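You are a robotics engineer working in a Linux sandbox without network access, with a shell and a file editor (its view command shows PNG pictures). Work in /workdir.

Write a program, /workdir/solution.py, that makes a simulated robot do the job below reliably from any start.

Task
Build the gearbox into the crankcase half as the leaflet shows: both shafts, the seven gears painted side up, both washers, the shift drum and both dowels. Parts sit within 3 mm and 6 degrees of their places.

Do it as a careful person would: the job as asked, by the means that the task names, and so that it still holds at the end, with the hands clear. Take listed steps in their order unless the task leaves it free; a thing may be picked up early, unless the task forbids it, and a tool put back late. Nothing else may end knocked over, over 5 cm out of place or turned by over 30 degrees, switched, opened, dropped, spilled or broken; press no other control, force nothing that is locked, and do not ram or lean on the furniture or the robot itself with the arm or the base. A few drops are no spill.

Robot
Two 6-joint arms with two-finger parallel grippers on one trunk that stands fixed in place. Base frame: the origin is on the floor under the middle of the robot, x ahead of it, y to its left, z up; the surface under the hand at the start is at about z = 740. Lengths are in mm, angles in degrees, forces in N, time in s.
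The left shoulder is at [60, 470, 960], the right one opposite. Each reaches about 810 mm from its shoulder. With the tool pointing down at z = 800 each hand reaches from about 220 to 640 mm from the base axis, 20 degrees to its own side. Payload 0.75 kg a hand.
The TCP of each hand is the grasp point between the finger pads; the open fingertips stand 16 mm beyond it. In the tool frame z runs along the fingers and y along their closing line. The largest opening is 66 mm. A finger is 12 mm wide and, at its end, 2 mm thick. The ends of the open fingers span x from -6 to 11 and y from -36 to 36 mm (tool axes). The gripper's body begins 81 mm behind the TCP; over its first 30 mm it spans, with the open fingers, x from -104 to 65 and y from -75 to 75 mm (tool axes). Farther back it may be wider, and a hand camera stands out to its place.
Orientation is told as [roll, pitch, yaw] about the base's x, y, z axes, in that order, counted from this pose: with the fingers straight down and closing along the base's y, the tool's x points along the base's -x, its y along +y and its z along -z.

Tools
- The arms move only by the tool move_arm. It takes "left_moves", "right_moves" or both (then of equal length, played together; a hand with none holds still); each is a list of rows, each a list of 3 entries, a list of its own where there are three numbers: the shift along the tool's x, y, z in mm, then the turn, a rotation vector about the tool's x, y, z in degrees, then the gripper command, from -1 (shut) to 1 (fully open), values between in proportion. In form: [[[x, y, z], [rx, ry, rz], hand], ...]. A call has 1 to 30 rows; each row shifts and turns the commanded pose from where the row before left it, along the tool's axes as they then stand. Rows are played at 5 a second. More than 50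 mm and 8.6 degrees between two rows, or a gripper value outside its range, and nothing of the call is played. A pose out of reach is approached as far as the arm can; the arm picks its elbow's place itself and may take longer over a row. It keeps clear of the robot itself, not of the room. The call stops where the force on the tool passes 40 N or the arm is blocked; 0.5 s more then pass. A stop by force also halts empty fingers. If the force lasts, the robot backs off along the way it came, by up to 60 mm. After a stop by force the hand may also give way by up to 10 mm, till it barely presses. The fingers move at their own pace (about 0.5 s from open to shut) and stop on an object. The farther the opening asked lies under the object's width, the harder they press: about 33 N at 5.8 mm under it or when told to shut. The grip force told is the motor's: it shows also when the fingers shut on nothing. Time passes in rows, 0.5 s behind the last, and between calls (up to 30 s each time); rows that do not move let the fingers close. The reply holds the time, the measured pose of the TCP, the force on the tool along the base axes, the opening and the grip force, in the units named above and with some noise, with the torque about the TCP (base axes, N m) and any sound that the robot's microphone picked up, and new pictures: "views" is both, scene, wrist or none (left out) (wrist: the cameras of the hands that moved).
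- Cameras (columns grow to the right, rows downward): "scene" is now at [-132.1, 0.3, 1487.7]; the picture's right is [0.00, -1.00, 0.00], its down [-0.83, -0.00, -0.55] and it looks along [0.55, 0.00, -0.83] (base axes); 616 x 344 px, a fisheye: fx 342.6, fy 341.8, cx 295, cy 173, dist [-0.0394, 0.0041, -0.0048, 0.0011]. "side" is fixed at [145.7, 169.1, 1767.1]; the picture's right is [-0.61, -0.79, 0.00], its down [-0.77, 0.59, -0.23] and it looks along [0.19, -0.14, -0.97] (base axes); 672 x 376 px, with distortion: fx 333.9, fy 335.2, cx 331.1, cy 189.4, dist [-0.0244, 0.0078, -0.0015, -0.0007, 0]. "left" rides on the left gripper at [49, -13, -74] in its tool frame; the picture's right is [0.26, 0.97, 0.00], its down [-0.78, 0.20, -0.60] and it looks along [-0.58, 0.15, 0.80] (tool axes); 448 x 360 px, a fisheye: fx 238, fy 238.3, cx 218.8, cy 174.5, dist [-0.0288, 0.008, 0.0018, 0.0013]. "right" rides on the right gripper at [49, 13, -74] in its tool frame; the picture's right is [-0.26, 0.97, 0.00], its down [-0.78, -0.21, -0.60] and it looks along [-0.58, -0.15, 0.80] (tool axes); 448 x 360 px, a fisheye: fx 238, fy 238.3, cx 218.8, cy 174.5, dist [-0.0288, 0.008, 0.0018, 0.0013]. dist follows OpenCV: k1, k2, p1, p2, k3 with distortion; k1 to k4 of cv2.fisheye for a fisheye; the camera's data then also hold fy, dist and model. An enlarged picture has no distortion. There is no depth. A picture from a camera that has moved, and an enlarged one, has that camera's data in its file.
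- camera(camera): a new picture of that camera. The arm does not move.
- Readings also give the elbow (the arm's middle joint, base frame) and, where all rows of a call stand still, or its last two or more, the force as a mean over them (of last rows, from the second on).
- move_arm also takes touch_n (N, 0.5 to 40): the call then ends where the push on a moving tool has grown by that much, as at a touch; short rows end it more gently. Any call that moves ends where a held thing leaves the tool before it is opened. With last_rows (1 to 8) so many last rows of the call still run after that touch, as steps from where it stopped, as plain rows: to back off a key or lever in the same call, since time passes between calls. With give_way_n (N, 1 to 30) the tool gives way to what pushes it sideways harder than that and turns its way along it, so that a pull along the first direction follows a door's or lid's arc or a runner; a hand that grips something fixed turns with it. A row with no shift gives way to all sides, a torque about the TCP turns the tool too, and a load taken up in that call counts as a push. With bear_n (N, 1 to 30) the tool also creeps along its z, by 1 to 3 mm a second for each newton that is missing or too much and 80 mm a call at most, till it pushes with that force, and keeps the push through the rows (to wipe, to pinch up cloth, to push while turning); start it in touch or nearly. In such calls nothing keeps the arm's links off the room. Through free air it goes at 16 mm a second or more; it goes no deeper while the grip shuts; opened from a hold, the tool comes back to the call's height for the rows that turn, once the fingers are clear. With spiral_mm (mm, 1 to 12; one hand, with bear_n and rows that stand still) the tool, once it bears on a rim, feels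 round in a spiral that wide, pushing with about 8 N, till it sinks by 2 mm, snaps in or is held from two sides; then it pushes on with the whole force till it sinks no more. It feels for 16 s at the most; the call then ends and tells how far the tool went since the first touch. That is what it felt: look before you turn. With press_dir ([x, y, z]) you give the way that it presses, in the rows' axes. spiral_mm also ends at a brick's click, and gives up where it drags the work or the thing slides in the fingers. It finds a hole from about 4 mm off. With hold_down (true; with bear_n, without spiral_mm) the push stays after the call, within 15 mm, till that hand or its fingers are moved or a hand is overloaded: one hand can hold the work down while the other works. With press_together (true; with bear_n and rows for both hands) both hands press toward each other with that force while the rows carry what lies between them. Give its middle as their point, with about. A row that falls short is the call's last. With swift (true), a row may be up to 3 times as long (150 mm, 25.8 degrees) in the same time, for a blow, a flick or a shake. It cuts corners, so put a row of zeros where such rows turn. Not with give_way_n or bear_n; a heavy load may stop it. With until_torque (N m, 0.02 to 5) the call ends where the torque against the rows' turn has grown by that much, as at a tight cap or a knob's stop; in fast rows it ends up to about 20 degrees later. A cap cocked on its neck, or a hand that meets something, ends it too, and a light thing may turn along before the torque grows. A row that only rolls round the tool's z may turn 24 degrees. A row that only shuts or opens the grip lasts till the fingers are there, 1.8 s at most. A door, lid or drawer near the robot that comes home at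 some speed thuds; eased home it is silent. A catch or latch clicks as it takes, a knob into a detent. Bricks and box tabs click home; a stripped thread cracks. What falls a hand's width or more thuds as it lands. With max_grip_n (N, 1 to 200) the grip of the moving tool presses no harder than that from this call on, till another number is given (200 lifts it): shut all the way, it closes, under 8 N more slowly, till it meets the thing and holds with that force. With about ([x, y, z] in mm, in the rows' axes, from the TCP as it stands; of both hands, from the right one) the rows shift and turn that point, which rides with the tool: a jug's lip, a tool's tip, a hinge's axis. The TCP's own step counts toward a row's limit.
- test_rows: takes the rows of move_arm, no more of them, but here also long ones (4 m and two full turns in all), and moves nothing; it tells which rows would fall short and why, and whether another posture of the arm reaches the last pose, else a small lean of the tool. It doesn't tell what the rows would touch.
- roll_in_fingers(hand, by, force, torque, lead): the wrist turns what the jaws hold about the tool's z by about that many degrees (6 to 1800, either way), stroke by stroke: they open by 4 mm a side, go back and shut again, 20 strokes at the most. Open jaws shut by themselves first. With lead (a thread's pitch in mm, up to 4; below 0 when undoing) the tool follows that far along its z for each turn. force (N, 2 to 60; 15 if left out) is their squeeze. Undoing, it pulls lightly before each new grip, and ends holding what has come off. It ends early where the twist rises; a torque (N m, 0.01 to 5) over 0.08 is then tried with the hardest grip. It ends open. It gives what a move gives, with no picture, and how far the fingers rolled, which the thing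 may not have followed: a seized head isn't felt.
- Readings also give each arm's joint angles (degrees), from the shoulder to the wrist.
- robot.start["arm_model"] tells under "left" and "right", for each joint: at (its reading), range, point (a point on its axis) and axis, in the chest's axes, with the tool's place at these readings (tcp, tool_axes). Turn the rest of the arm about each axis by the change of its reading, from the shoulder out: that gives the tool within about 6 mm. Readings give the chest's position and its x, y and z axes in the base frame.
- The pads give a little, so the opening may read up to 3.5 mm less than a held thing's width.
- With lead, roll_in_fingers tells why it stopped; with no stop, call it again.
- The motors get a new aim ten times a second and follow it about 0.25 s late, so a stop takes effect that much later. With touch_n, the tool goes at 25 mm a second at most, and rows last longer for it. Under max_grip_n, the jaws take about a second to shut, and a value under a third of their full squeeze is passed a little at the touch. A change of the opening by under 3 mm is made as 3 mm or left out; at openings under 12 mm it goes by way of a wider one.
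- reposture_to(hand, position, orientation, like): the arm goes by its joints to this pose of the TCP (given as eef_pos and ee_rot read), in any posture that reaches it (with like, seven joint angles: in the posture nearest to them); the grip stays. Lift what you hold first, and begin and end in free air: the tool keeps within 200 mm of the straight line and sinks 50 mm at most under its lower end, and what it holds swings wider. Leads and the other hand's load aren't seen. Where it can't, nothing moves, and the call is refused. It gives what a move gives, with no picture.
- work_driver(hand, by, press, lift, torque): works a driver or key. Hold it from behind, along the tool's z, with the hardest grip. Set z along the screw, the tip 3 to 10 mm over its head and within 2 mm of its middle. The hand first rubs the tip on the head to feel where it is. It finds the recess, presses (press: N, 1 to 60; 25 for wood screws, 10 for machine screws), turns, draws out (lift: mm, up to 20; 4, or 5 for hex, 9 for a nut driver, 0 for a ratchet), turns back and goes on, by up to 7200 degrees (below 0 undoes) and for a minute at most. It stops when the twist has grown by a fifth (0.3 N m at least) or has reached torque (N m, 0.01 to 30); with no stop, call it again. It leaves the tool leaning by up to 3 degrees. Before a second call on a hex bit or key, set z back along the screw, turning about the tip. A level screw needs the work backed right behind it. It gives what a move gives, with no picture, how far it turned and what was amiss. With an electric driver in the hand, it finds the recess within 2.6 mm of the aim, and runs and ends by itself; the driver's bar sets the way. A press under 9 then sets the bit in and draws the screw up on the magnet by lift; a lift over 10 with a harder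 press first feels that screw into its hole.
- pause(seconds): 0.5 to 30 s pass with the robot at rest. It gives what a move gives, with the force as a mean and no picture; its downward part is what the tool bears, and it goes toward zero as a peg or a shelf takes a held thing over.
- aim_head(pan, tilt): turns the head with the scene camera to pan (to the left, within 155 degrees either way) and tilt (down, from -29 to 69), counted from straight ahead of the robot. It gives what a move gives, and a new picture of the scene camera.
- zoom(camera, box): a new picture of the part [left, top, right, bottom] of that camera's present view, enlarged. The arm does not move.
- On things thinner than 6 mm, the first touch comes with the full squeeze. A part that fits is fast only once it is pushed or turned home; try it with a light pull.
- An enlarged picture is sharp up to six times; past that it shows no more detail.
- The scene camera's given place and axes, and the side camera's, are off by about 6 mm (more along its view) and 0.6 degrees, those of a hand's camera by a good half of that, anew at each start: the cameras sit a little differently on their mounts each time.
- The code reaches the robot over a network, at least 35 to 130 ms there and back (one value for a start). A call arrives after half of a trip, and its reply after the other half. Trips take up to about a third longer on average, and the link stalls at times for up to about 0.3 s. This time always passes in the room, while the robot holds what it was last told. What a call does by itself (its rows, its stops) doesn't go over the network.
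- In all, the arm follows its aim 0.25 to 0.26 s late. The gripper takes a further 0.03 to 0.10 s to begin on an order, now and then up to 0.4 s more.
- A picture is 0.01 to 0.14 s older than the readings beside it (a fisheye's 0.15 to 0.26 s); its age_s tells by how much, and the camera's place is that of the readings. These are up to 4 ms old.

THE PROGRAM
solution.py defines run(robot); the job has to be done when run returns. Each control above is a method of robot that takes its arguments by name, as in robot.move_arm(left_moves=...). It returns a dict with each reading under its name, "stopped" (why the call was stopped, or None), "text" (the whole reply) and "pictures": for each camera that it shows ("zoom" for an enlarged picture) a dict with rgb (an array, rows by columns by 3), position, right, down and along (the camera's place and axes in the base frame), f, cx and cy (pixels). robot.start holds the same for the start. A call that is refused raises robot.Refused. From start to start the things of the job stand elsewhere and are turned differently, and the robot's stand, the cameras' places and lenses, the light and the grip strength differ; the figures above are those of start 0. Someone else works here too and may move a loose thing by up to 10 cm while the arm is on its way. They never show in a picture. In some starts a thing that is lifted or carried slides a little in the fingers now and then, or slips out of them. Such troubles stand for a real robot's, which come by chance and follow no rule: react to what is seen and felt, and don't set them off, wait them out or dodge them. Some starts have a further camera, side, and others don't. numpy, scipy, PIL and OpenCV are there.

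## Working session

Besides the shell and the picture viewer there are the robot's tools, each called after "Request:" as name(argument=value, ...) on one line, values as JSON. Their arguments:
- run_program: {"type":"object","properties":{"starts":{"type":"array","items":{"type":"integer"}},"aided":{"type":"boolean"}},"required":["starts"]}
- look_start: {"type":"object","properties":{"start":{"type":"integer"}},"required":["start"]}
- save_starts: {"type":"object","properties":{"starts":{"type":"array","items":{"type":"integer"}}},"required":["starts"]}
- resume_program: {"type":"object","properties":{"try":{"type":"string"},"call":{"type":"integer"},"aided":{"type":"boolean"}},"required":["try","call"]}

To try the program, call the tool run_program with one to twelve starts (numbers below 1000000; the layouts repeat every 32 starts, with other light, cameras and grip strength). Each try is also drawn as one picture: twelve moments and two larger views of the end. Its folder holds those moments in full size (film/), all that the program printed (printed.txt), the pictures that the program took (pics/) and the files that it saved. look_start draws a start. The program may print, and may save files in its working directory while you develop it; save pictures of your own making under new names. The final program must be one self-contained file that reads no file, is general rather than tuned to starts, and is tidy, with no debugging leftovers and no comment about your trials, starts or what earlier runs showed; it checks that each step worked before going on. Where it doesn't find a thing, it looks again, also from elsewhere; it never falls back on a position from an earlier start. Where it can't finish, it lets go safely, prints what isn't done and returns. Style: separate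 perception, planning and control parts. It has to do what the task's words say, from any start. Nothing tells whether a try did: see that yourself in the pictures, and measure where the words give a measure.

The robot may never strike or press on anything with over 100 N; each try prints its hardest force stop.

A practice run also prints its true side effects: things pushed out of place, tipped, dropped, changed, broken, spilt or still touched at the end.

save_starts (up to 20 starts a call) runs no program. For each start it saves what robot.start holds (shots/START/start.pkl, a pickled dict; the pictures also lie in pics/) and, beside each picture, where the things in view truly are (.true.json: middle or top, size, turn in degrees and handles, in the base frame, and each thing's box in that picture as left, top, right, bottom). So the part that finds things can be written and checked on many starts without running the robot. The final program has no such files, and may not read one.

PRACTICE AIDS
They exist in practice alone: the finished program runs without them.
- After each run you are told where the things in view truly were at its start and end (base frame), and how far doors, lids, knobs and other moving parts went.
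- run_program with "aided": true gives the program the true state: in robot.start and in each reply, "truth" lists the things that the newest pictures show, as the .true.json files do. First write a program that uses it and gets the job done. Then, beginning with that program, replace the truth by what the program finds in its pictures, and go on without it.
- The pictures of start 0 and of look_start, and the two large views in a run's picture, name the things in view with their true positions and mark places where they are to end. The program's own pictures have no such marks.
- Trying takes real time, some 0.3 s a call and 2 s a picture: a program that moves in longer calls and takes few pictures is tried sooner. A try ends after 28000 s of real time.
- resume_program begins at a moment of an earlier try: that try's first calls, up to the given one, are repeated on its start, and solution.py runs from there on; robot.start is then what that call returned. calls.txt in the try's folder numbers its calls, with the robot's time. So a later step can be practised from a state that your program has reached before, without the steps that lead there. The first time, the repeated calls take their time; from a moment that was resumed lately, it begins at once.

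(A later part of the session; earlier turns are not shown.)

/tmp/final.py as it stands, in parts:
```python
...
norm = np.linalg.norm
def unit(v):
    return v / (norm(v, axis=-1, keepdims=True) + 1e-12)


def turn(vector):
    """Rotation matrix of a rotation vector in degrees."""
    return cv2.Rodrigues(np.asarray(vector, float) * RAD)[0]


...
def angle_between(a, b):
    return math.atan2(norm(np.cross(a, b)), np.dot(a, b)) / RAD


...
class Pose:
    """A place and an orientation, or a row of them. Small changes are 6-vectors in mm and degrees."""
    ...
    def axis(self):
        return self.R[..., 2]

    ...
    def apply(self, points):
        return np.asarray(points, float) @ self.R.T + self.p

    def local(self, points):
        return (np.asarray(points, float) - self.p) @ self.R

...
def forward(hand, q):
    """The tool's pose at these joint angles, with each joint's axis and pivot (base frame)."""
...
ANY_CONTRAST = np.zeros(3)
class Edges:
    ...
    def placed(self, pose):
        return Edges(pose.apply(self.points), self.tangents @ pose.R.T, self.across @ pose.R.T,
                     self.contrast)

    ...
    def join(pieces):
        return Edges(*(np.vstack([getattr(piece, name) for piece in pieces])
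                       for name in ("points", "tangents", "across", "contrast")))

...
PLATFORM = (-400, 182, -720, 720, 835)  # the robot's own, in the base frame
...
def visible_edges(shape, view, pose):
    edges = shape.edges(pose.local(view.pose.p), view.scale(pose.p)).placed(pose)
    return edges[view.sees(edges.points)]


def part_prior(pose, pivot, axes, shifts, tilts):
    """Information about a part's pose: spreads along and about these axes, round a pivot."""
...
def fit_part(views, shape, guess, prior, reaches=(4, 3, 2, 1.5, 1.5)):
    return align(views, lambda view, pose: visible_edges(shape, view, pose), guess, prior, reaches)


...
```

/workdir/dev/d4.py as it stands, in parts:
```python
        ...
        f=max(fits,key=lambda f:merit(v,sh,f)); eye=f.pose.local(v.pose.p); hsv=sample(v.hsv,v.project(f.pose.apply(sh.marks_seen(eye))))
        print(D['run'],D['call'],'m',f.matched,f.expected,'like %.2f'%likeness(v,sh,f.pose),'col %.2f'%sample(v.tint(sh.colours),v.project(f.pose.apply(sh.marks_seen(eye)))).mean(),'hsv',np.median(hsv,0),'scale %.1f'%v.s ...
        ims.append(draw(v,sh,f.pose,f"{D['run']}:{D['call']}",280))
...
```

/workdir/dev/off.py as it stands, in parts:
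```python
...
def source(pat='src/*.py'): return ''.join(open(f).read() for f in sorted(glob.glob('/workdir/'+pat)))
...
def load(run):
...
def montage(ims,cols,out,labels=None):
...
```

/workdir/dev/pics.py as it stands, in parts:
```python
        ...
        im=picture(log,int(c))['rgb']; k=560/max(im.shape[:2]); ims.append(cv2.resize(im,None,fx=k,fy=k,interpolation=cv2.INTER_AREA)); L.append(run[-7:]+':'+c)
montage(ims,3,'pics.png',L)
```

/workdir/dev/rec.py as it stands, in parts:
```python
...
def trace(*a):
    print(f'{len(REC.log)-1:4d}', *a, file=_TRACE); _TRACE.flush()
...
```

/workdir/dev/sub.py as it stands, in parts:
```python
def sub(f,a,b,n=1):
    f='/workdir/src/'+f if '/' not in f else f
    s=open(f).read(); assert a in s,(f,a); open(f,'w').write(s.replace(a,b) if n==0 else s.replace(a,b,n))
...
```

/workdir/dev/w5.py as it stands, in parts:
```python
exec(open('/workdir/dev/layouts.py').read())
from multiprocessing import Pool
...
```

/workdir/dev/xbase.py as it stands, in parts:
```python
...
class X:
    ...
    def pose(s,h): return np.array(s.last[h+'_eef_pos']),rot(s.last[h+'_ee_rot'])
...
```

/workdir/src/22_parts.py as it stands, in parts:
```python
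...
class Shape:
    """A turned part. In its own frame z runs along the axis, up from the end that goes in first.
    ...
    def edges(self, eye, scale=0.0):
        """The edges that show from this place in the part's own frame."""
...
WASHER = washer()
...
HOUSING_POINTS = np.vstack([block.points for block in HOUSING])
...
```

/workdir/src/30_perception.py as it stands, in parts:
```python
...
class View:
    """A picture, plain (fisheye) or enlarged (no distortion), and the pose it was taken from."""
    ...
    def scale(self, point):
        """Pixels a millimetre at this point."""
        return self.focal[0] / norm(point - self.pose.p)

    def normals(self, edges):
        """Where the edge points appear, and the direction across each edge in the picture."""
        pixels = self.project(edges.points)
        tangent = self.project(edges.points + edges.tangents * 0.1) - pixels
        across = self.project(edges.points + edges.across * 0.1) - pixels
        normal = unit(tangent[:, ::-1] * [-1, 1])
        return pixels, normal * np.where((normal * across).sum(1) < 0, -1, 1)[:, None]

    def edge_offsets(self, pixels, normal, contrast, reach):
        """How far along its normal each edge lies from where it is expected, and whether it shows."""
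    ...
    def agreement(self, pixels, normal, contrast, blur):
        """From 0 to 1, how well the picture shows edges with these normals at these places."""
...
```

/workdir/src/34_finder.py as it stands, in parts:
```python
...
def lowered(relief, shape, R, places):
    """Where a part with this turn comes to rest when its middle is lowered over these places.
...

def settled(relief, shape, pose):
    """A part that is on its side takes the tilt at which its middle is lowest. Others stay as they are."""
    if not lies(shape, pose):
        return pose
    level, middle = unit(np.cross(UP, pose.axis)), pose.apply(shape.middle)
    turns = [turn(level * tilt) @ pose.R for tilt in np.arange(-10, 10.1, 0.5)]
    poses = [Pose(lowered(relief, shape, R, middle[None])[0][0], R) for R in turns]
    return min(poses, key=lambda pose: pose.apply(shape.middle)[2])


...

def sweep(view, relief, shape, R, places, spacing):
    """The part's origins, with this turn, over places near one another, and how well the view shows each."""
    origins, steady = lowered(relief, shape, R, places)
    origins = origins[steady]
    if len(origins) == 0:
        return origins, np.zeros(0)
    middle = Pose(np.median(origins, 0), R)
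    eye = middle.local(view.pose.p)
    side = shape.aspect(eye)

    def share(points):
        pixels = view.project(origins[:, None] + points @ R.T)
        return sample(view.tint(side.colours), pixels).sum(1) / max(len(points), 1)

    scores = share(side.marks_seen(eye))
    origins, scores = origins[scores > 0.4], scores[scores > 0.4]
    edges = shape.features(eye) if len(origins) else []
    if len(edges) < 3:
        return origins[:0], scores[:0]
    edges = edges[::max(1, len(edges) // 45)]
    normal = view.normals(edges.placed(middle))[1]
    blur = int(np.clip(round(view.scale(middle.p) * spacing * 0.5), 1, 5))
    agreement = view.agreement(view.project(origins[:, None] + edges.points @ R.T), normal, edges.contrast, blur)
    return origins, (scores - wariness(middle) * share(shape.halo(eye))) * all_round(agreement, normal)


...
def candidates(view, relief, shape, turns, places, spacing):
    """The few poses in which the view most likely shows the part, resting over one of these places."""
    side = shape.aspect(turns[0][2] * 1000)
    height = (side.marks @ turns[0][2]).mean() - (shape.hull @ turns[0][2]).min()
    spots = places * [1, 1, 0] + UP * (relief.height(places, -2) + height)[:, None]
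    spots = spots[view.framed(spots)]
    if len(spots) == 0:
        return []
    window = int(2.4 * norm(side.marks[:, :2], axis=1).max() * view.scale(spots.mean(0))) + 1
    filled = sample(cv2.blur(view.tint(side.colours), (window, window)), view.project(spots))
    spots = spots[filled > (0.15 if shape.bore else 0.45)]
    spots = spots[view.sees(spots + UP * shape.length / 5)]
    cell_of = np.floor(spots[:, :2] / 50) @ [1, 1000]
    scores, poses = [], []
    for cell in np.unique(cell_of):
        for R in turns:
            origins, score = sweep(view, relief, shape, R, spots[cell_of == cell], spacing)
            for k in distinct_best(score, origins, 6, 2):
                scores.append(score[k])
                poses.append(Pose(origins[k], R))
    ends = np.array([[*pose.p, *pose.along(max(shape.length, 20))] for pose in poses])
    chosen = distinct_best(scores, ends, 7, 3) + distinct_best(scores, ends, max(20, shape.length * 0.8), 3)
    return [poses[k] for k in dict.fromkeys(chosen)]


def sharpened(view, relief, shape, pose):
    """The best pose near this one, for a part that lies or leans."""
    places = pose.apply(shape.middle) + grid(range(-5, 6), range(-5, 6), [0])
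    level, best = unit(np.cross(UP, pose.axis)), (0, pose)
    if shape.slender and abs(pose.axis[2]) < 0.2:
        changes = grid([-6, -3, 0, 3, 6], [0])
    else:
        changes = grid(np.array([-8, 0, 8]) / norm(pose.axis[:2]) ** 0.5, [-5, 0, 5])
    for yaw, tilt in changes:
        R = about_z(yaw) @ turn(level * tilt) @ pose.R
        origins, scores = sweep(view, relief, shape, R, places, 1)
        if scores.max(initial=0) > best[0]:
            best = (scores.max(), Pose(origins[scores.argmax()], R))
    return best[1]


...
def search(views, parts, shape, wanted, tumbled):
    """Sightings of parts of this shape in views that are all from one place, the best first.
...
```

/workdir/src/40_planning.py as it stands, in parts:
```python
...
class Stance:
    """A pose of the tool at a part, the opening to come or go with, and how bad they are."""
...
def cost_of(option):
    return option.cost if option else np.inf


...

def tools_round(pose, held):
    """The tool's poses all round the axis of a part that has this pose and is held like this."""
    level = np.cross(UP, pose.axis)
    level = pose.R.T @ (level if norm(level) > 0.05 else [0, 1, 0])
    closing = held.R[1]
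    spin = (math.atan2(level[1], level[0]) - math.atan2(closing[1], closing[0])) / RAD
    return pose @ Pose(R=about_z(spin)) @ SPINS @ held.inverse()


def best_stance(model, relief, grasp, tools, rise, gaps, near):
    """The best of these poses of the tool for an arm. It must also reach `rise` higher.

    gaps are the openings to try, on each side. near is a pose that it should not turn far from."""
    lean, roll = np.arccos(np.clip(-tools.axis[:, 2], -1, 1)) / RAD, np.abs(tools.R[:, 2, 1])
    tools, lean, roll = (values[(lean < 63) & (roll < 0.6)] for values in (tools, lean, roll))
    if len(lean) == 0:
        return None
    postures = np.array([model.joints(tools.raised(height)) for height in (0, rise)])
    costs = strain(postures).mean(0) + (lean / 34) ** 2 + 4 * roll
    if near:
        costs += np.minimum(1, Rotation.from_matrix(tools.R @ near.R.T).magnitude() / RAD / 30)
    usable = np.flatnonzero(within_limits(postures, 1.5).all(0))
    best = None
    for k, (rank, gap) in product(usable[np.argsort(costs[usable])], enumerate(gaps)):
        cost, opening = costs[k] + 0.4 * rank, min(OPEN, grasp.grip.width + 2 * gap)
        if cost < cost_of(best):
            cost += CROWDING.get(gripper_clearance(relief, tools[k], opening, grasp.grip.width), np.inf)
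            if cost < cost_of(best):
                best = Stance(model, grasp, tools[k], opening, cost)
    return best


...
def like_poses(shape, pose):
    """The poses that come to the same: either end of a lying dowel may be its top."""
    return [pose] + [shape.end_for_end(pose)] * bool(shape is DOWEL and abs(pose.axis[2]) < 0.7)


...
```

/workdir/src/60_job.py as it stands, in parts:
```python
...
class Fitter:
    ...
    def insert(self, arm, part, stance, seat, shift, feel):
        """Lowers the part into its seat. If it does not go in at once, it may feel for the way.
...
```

```bash
cd /workdir && cat > /tmp/a.py <<'E'
import sys; sys.path.insert(0,'/workdir/dev')
from off import *
exec(source('src/[0-4]*.py')); trace=lambda *a:None
cases=pickle.load(open('dev/lean.pkl','rb'))
ims=[];L=[]
def resid(v,shape,pose):
    e=visible_edges(shape,v,pose); px,n=v.normals(e); o,f=v.edge_offsets(px,n,e.contrast,3)
    return np.mean(np.where(f,np.minimum(np.abs(o),2),2)**2)**0.5
rim=Shape([(0,13.7),(2,13.7)],9,[(1.8,13.72,ANY_CONTRAST,1),(1.8,8.95,ANY_CONTRAST,-1)],[],[],[(2,11.4)],WASHER.colours)
for name,call,p,vp,vR,pp,pR in cases:
    v=View(p,Pose(vp,vR)); pose=Pose(pp,pR); mid=pose.apply(WASHER.middle); ray=unit(vp-mid)
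    R=turn(ray*180)@pose.R; mir=Pose(mid-R@WASHER.middle,R); out=[]
    for g in (pose,mir):
        prior=part_prior(g,mid,np.eye(3),(5,5,4),(6,6,5))
        f=fit_part([v],WASHER,g,prior,(4,3,2,1.5,1.5,1.5))
        e=rim.edges(f.pose.local(vp)).placed(f.pose); px,n=v.normals(e)
        ag=v.agreement(px,n,e.contrast,1).mean()
        out.append(f'{f.matched}/{f.expected} rms {resid(v,WASHER,f.pose):.2f} side {ag:.2f} z{f.pose.apply(WASHER.hull)[:,2].min():.1f} {f.pose.axis}')
    print(name,call,'scale %.1f'%v.scale(mid),'ang %.0f'%angle_between(ray,pose.axis),' | '.join(out))
    im=p['rgb']; ims.append(cv2.resize(im,(270,270),interpolation=cv2.INTER_AREA)); L.append(name+':%d'%call)
montage(ims,6,'pics.png',L)
E
OMP_NUM_THREADS=1 python3 /tmp/a.py
```

```text
start82 621 scale 4.9 ang 26 74/85 rms 0.87 side 0.72 z730.7 [0.53 0.49 0.69] | 68/85 rms 0.99 side 0.73 z740.0 [-0.04 -0.02  1.  ]
start93 425 scale 8.4 ang 38 83/87 rms 0.57 side 0.75 z741.0 [-0.   -0.39  0.92] | 48/87 rms 1.41 side 0.22 z737.2 [-0.05  0.77  0.64]
start75 455 scale 8.6 ang 6 61/86 rms 1.13 side 0.64 z739.3 [-0.12 -0.37  0.92] | 60/87 rms 1.13 side 0.78 z736.9 [-0.3  -0.49  0.82]
start66 381 scale 8.4 ang 41 80/85 rms 0.61 side 0.75 z740.7 [-0.    0.5   0.87] | 44/85 rms 1.43 side 0.30 z738.6 [-0.14 -0.75  0.64]
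start71 468 scale 8.1 ang 9 56/86 rms 1.29 side 0.74 z739.6 [-0.28 -0.04  0.96] | 63/86 rms 1.38 side 0.69 z740.1 [-0.18  0.    0.98]
start73 608 scale 8.5 ang 33 85/86 rms 0.38 side 0.78 z740.2 [-0.    0.28  0.96] | 54/86 rms 1.34 side 0.34 z734.9 [-0.17 -0.67  0.72]
start77 388 scale 8.1 ang 36 60/86 rms 1.25 side 0.52 z739.2 [-0.32  0.04  0.95] | 35/86 rms 1.56 side 0.39 z734.3 [ 0.7  -0.15  0.7 ]
start79 456 scale 8.6 ang 5 57/83 rms 1.20 side 0.68 z739.9 [ 0.01 -0.49  0.87] | 48/83 rms 1.33 side 0.75 z740.6 [-0.16 -0.4   0.9 ]
start80 493 scale 8.2 ang 13 69/86 rms 1.00 side 0.75 z740.2 [-0.31  0.02  0.95] | 59/84 rms 1.26 side 0.79 z737.3 [-0.54  0.08  0.84]
start83 402 scale 8.7 ang 33 72/86 rms 1.03 side 0.53 z740.1 [-0.15 -0.34  0.93] | 54/86 rms 1.32 side 0.26 z737.5 [0.35 0.48 0.8 ]
start85 449 scale 8.8 ang 14 70/84 rms 1.16 side 0.69 z740.4 [-0.29 -0.11  0.95] | 59/85 rms 1.16 side 0.66 z737.3 [-0.45 -0.3   0.84]
start89 466 scale 8.3 ang 33 64/87 rms 1.16 side 0.53 z738.5 [-0.34  0.06  0.94] | 44/86 rms 1.47 side 0.37 z735.4 [ 0.59 -0.2   0.78]
start91 431 scale 9.1 ang 36 85/86 rms 0.45 side 0.76 z741.3 [-0.02  0.37  0.93] | 48/86 rms 1.41 side 0.28 z737.1 [ 0.14 -0.7   0.7 ]
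start214 494 scale 8.4 ang 34 84/85 rms 0.42 side 0.79 z741.2 [-0.14  0.34  0.93] | 54/87 rms 1.35 side 0.30 z737.6 [ 0.23 -0.62  0.74]
start219 426 scale 7.8 ang 19 69/86 rms 0.98 side 0.60 z740.1 [-0.03  0.39  0.92] | 45/88 rms 1.46 side 0.51 z734.9 [-0.24  0.81  0.53]
start219 438 scale 3.7 ang 9 86/86 rms 0.26 side 0.87 z737.7 [-0.3   0.46  0.84] | 86/86 rms 0.32 side 0.87 z740.0 [-0.04  0.39  0.92]
start219 444 scale 7.9 ang 16 81/88 rms 0.81 side 0.61 z736.5 [-0.45  0.58  0.68] | 77/86 rms 0.78 side 0.73 z741.3 [-0.02  0.37  0.93]
start219 449 scale 7.9 ang 15 85/87 rms 0.68 side 0.62 z737.1 [-0.45  0.52  0.73] | 78/86 rms 0.71 side 0.74 z741.4 [-0.02  0.36  0.93]
start219 550 scale 4.2 ang 57 65/85 rms 1.07 side 0.17 z746.6 [0.25 0.44 0.86] | 82/85 rms 0.64 side 0.48 z740.8 [-0.64 -0.76  0.03]
start219 568 scale 3.7 ang 60 61/84 rms 1.07 side 0.23 z745.8 [0.38 0.43 0.82] | 79/84 rms 0.73 side 0.47 z741.2 [-0.64 -0.76  0.03]
start219 622 scale 4.6 ang 65 58/84 rms 1.16 side 0.32 z744.8 [0.28 0.65 0.71] | 77/84 rms 0.88 side 0.44 z741.1 [-0.64 -0.76  0.03]
start223 411 scale 9.2 ang 33 82/87 rms 0.67 side 0.74 z739.8 [-0.3   0.02  0.95] | 45/88 rms 1.49 side 0.31 z734.3 [ 0.68 -0.21  0.7 ]
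start226 429 scale 8.1 ang 38 83/85 rms 0.54 side 0.73 z741.3 [0.   0.5  0.87] | 46/86 rms 1.42 side 0.33 z739.0 [-0.13 -0.67  0.73]
start231 417 scale 8.5 ang 8 65/87 rms 1.33 side 0.71 z738.5 [-0.33  0.03  0.94] | 50/81 rms 1.36 side 0.72 z739.2 [-0.26  0.06  0.96]
```

View /workdir/view/pics.png

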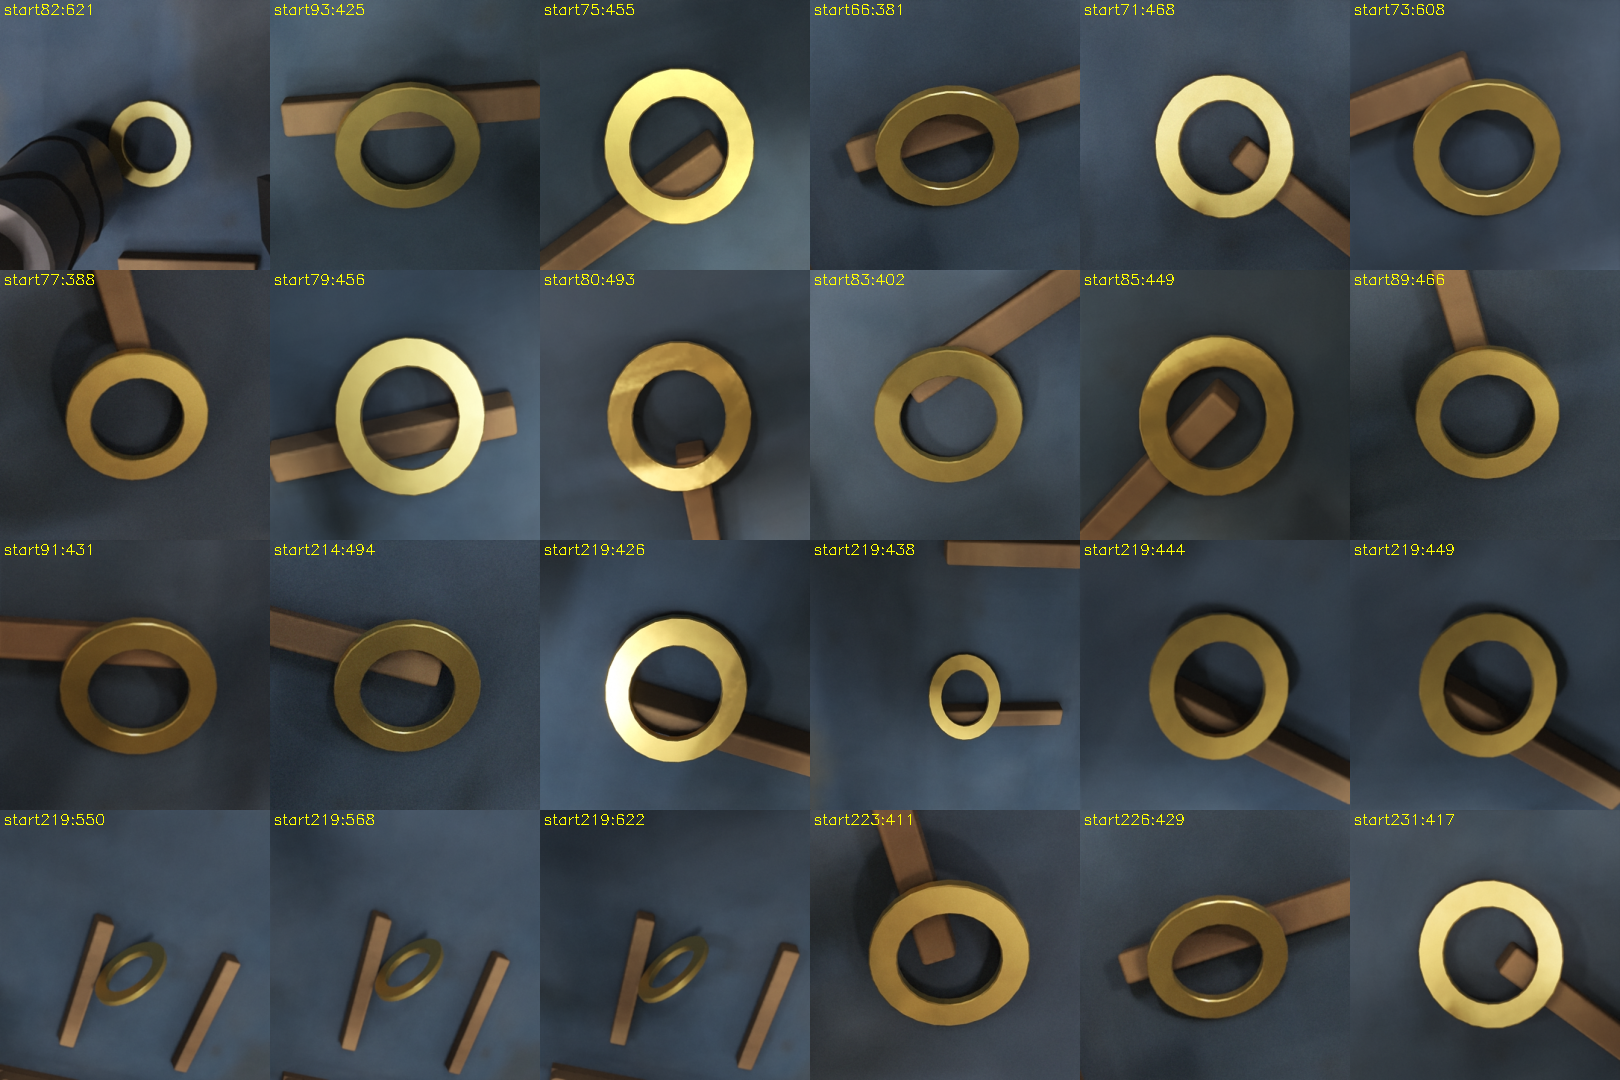

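```bash
cd /workdir && for f in runs/01[6-9]_*/trace.txt runs/02[0-9]_*/trace.txt; do python3 - $f <<'E'
import sys,re
L=open(sys.argv[1]).read().split('\n'); last={}; seen=set(); out=[]
for l in L:
    m=re.match(r"\s*(\d+) (inspected|measure|found) (.*?) (\[|\d)",l)
    if m: 
        v=re.findall(r'\[([^\]]*)\]',l)
        if m.group(2)=='inspected':
            mer=float(re.search(r'\] (-?[\d.]+) \[',l).group(1))
            if mer>0.45: last[m.group(3).split()[-1]]=(m.group(1),mer,v[1],v[2])
        else: last[m.group(3).split()[-1]]=(m.group(1),m.group(2),v[0],v[1])
    m=re.match(r"\s*(\d+) TROUBLE (.*) there is no way",l)
    if m and m.group(2) not in seen:
        seen.add(m.group(2)); out.append((m.group(2),m.group(1),last.get(m.group(2).split()[-1])))
import os
end=open(os.path.dirname(sys.argv[1])+'/printed.txt').read().strip().split('\n')
end=[e for e in end if 'built' in e or 'Not fitted' in e]
for o in out: print(sys.argv[1][5:-10],o,end[-1][:40] if end else '')
E
done; for d in runs/02[3-9]_*; do grep -H "Not fitted" $d/printed.txt | cut -c6-110; done
```

```text
016_start2 ('shift drum', '536', ('536', 'found', ' -52.41 -142.12  758.7 ', ' 1.   -0.    0.02')) Not fitted: shift drum, left dowel, righ
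021_start8 ("main shaft's washer", '631', ('605', 'measure', '-140.54 -103.89  740.05', ' 0.01 -0.    1.  ')) 
022_start14 ('right dowel', '1136', ('1134', 'measure', '-49.79 217.4  742.14', ' 0.49  0.87 -0.02')) 
022_start4 ('white gear', '2100', ('2034', 0.62, '-152.35 -128.64  747.51', ' 0.  0. -1.')) 
022_start4 ("main shaft's washer", '3108', ('2963', 'measure', '-156.39 -275.31  740.4 ', ' 0. -0.  1.')) 
023_start76 ('shift drum', '604', ('495', 'measure', ' 217.09 -175.39  849.14', ' 0.15  0.85 -0.5 ')) Not fitted: shift drum, left dowel, righ
026_start91 ("countershaft's washer", '455', ('455', 0.69, '-45.99 -92.98 781.01', '0. 0. 1.')) Not fitted: countershaft's washer, shift
027_start91 ("countershaft's washer", '70', ('68', 'measure', '-45.64 -92.77 779.23', ' 0.03 -0.02  1.  ')) 
029_start219 ("countershaft's washer", '538', ('449', 'measure', '-149.02 -227.19  746.49', '-0.45  0.52  0.72')) Not fitted: countershaft's washer, shift
029_start228 ("countershaft's washer", '688', ('662', 'measure', '-143.71  -75.96  740.38', ' 0. -0.  1.')) Not fitted: countershaft's washer, shift
023_start70/printed.txt:Not fitted: left dowel, right dowel
023_start76/printed.txt:Not fitted: shift drum, left dowel, right dowel
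023_start82/printed.txt:Not fitted: main shaft's washer, shift drum, left dowel, right dowel
024_start108/printed.txt:Not fitted: main shaft's washer, shift drum, left dowel, right dowel
026_start84/printed.txt:Not fitted: main shaft's washer, countershaft's washer, shift drum, left dowel, r
026_start86/printed.txt:Not fitted: white gear, orange gear, purple gear, main shaft's washer, countersha
026_start91/printed.txt:Not fitted: countershaft's washer, shift drum, left dowel, right dowel
029_start219/printed.txt:Not fitted: countershaft's washer, shift drum, left dowel, right dowel
029_start228/printed.txt:Not fitted: countershaft's washer, shift drum, left dowel, right dowel
```

```bash
cd /workdir && cat > /tmp/a.py <<'E'
import glob,re,numpy as np,collections
np.set_printoptions(linewidth=200,suppress=True,precision=1)
N=collections.Counter(); 
for f in sorted(glob.glob('runs/02[3-9]_*/trace.txt')):
    ev=[]; cur=None; t0=0
    for l in open(f):
        m=re.match(r"\s*(\d+) plan (?!clearing)(.*?) (left|right) ",l)
        if m: cur=m.group(2); continue
        if ' gripped ' in l and cur: 
            k='gear' if 'gear' in cur else cur.split()[-1]; N[k]+=1; g=int(l.split()[0])
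        m=re.match(r"\s*(\d+) held (.*?) (\d+) (\d+) shift \[(.*?)\] turn \[(.*?)\]",l)
        if m:
            s=np.array(m.group(5).split(),float); t=np.array(m.group(6).split(),float)
            if (np.linalg.norm(s)>2.5 or np.linalg.norm(t)>6): ev.append(f"{m.group(2).split()[-1] if 'washer' in l else m.group(2)} s{s} t{t[1]:.0f}")
        if 'TROUBLE holding it left' in l: ev.append(f'FALL {cur} +{int(l.split()[0])-g}')
    if ev: print(f[5:-10],' | '.join(ev)[:330])
print(N)
E
python3 /tmp/a.py
```

```text
023_start68 FALL blue gear +3
023_start70 main shaft s[ 2.8  0.2 -2.3] t5 | shift drum s[ 2.5 -0.1 -1.7] t3 | shift drum s[-8.  -0.6  1.6] t-8
023_start74 white gear s[-3.   1.3 -0.5] t-8
023_start76 main shaft s[ 4.  -0.4 -2.3] t5 | washer s[ 2.2 -0.2 -1.2] t-0
023_start93 main shaft s[ 2.9  0.  -2.8] t5
024_start102 countershaft s[ 2.9  0.1 -1.1] t3
024_start108 main shaft s[ 2.9 -0.2 -1.7] t5 | red gear s[-0.4  0.5  4.6] t-0 | FALL countershaft's washer +3 | FALL main shaft's washer +3
024_start114 shift drum s[0.6 0.  3. ] t0 | shift drum s[3.5 0.1 4.3] t3
024_start75 washer s[-0.6  0.3 -2.4] t-3
024_start87 purple gear s[-0.4  0.1  3.3] t-0 | shift drum s[0.  0.3 2.5] t-0
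025_start140 main shaft s[ 2.8 -0.3 -2.6] t4 | FALL orange gear +3 | FALL purple gear +3 | FALL main shaft's washer +3
025_start64 countershaft s[16.   1.  40.6] t8 | countershaft s[ 59.4  -2.2 -38.7] t47 | washer s[ 4.7  0.2 -6.8] t-0 | shift drum s[0.3 0.4 7.1] t0
025_start66 purple gear s[ 1.2 -0.1  4.4] t-2
025_start67 main shaft s[-33.2  -0.6  18.7] t-42 | main shaft s[-3.5  1.  -0.8] t-4 | shift drum s[ 2.8  0.3 -0.5] t3 | right dowel s[-1.5 -0.  -6.4] t-3
025_start69 main shaft s[ 4.1 -0.5 -2.2] t6 | FALL green gear +3 | FALL purple gear +3
025_start71 main shaft s[ 3.2  0.4 -2.4] t6 | countershaft s[ 2.8  0.2 -1.8] t2 | washer s[-3.3 -0.2 -1. ] t-1 | washer s[-1.6  0.  -1.3] t-6
025_start72 main shaft s[-3.8 -0.3 -0.8] t-2 | main shaft s[ 5.5  0.1 -0.6] t5 | red gear s[-0.1 -0.1  5.3] t-0 | yellow gear s[ 0.5 -0.1  3.4] t-0
025_start73 main shaft s[-5.  -1.9  1.7] t2
025_start77 main shaft s[ 4.2  0.1 -3. ] t8
025_start78 FALL yellow gear +3 | orange gear s[-0.6  0.1  3.1] t-0
025_start79 shift drum s[ 0.3  1.4 -2.1] t-1 | left dowel s[-1.6  0.1 -2.6] t-5
026_start81 main shaft s[ 3.3 -0.3 -1.9] t4
026_start83 washer s[ 3.   0.1 -0.5] t-1
026_start84 countershaft s[ 2.9  0.2 -1.7] t3 | washer s[-0.6  0.5 -1.3] t-8
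026_start86 FALL white gear +3
026_start89 washer s[ 3.9 -0.1 -0.3] t-1
026_start91 FALL countershaft's washer +3
026_start92 red gear s[ 2.3 -0.1  4.5] t0 | washer s[-3.4 -0.1  0.4] t-2
026_start97 FALL blue gear +3 | shift drum s[ 0.  -0.7 18.6] t-0
027_start91 FALL countershaft's washer +3
029_start212 main shaft s[ 1.8 -0.7 -2. ] t3 | left dowel s[ 2.5  0.1 -0.8] t-0
029_start214 countershaft s[ 3.2  0.5 -2.4] t3 | FALL main shaft's washer +4 | right dowel s[-0.3 -0.1 -0.1] t10 | right dowel s[ 0.6 -0.  -1.9] t10
029_start223 main shaft s[ 3.7  0.1 -2.1] t7 | main shaft s[ 3.2  0.3 -1.7] t5
029_start224 white gear s[ 3.  -0.1 -0.7] t0
029_start225 FALL yellow gear +3 | blue gear s[-0.1  0.   4.8] t-1 | left dowel s[ 2.6  0.  -0.6] t-0
029_start226 yellow gear s[ 1.5 -0.1  3.5] t-1 | FALL blue gear +3
029_start228 FALL main shaft's washer +10
029_start229 main shaft s[ 4.3  0.9 -4.8] t11 | blue gear s[-0.6 -0.9 -2.6] t-1
029_start230 main shaft s[ 6.3  0.1 -2.8] t9 | countershaft s[ 4.2 -0.2  9.7] t-1 | countershaft s[ 3.4  0.3 -1.5] t3 | FALL main shaft's washer +3 | shift drum s[0.5 0.  2.8] t0
029_start231 countershaft s[ 2.5  0.3 -1.3] t2 | washer s[-2.3 -0.1 -1.2] t-0
Counter({'gear': 390, 'washer': 117, 'dowel': 88, 'shaft': 50, 'countershaft': 47, 'drum': 40})
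```

```bash
cd /workdir && cat dev/sub.py && cat > /tmp/e.py <<'E'
import sys; sys.path.insert(0,'/workdir/dev')
from sub import *
# platform limit in the read frame
sub('40_planning.py','''def tools_round(pose, held):''','''def nears_body(hand, q):
    """Whether the robot, going by its own readings, would keep the gripper off its platform in this posture."""
    x, _, z = forward(hand, q)[0].apply(HOUSING_POINTS).T
    return (x < PLATFORM[1] + np.where(z < PLATFORM[4] + 25, 3, -14)).any()


def tools_round(pose, held):''')
sub('40_planning.py','''            if cost < cost_of(best):
                best = Stance(''','''            if cost < cost_of(best) and not nears_body(model.hand, postures[0, k]):
                best = Stance(''')
# sweep over given origins
sub('34_finder.py','''def sweep(view, relief, shape, R, places, spacing):
    """The part's origins, with this turn, over places near one another, and how well the view shows each."""
    origins, steady = lowered(relief, shape, R, places)
    origins = origins[steady]
    if len(origins) == 0:''','''def sweep(view, shape, R, origins, spacing):
    """Of origins near one another, those where the view may show a part with this turn, and how well it does."""
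    if len(origins) == 0:''')
sub('34_finder.py','''sweep(view, relief, shape, R, spots[cell_of == cell], spacing)''','''sweep(view, shape, R, resting(relief, shape, R, spots[cell_of == cell]), spacing)''')
sub('34_finder.py','''sweep(view, relief, shape, R, places, 1)''','''sweep(view, shape, R, resting(relief, shape, R, places), 1)''')
sub('34_finder.py','''def settled(relief, shape, pose):''','''def resting(relief, shape, R, places):
    """The origins of a part with this turn, over those of these places where it would stay so."""
    origins, steady = lowered(relief, shape, R, places)
    return origins[steady]


def sunk_by(relief, shape, pose):
    """How far under its place of rest a part with this pose is."""
    return lowered(relief, shape, pose.R, pose.apply(shape.middle)[None])[0][0, 2] - pose.p[2]


def look_alikes(view, shape, pose):
    """A washer that leans looks much the same with its lean mirrored in the line of sight."""
    if shape is not WASHER or pose.axis[2] > 0.99:
        return [pose]
    middle = pose.apply(shape.middle)
    R = turn(unit(view.pose.p - middle) * 180) @ pose.R
    return [pose, min(like_poses(shape, Pose(middle - R @ shape.middle, R)), key=lambda like: -like.axis[2])]


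def settled(relief, shape, pose):''')
E
echo
```

```text
def sub(f,a,b,n=1):
    f='/workdir/src/'+f if '/' not in f else f
    s=open(f).read(); assert a in s,(f,a); open(f,'w').write(s.replace(a,b) if n==0 else s.replace(a,b,n))
def cut(f,start,end,new):
    """replaces from start up to (not including) end"""
    f='/workdir/src/'+f if '/' not in f else f; s=open(f).read(); i=s.index(start); j=s.index(end,i+1) if end else len(s)
    open(f,'w').write(s[:i]+new+s[j:])
```

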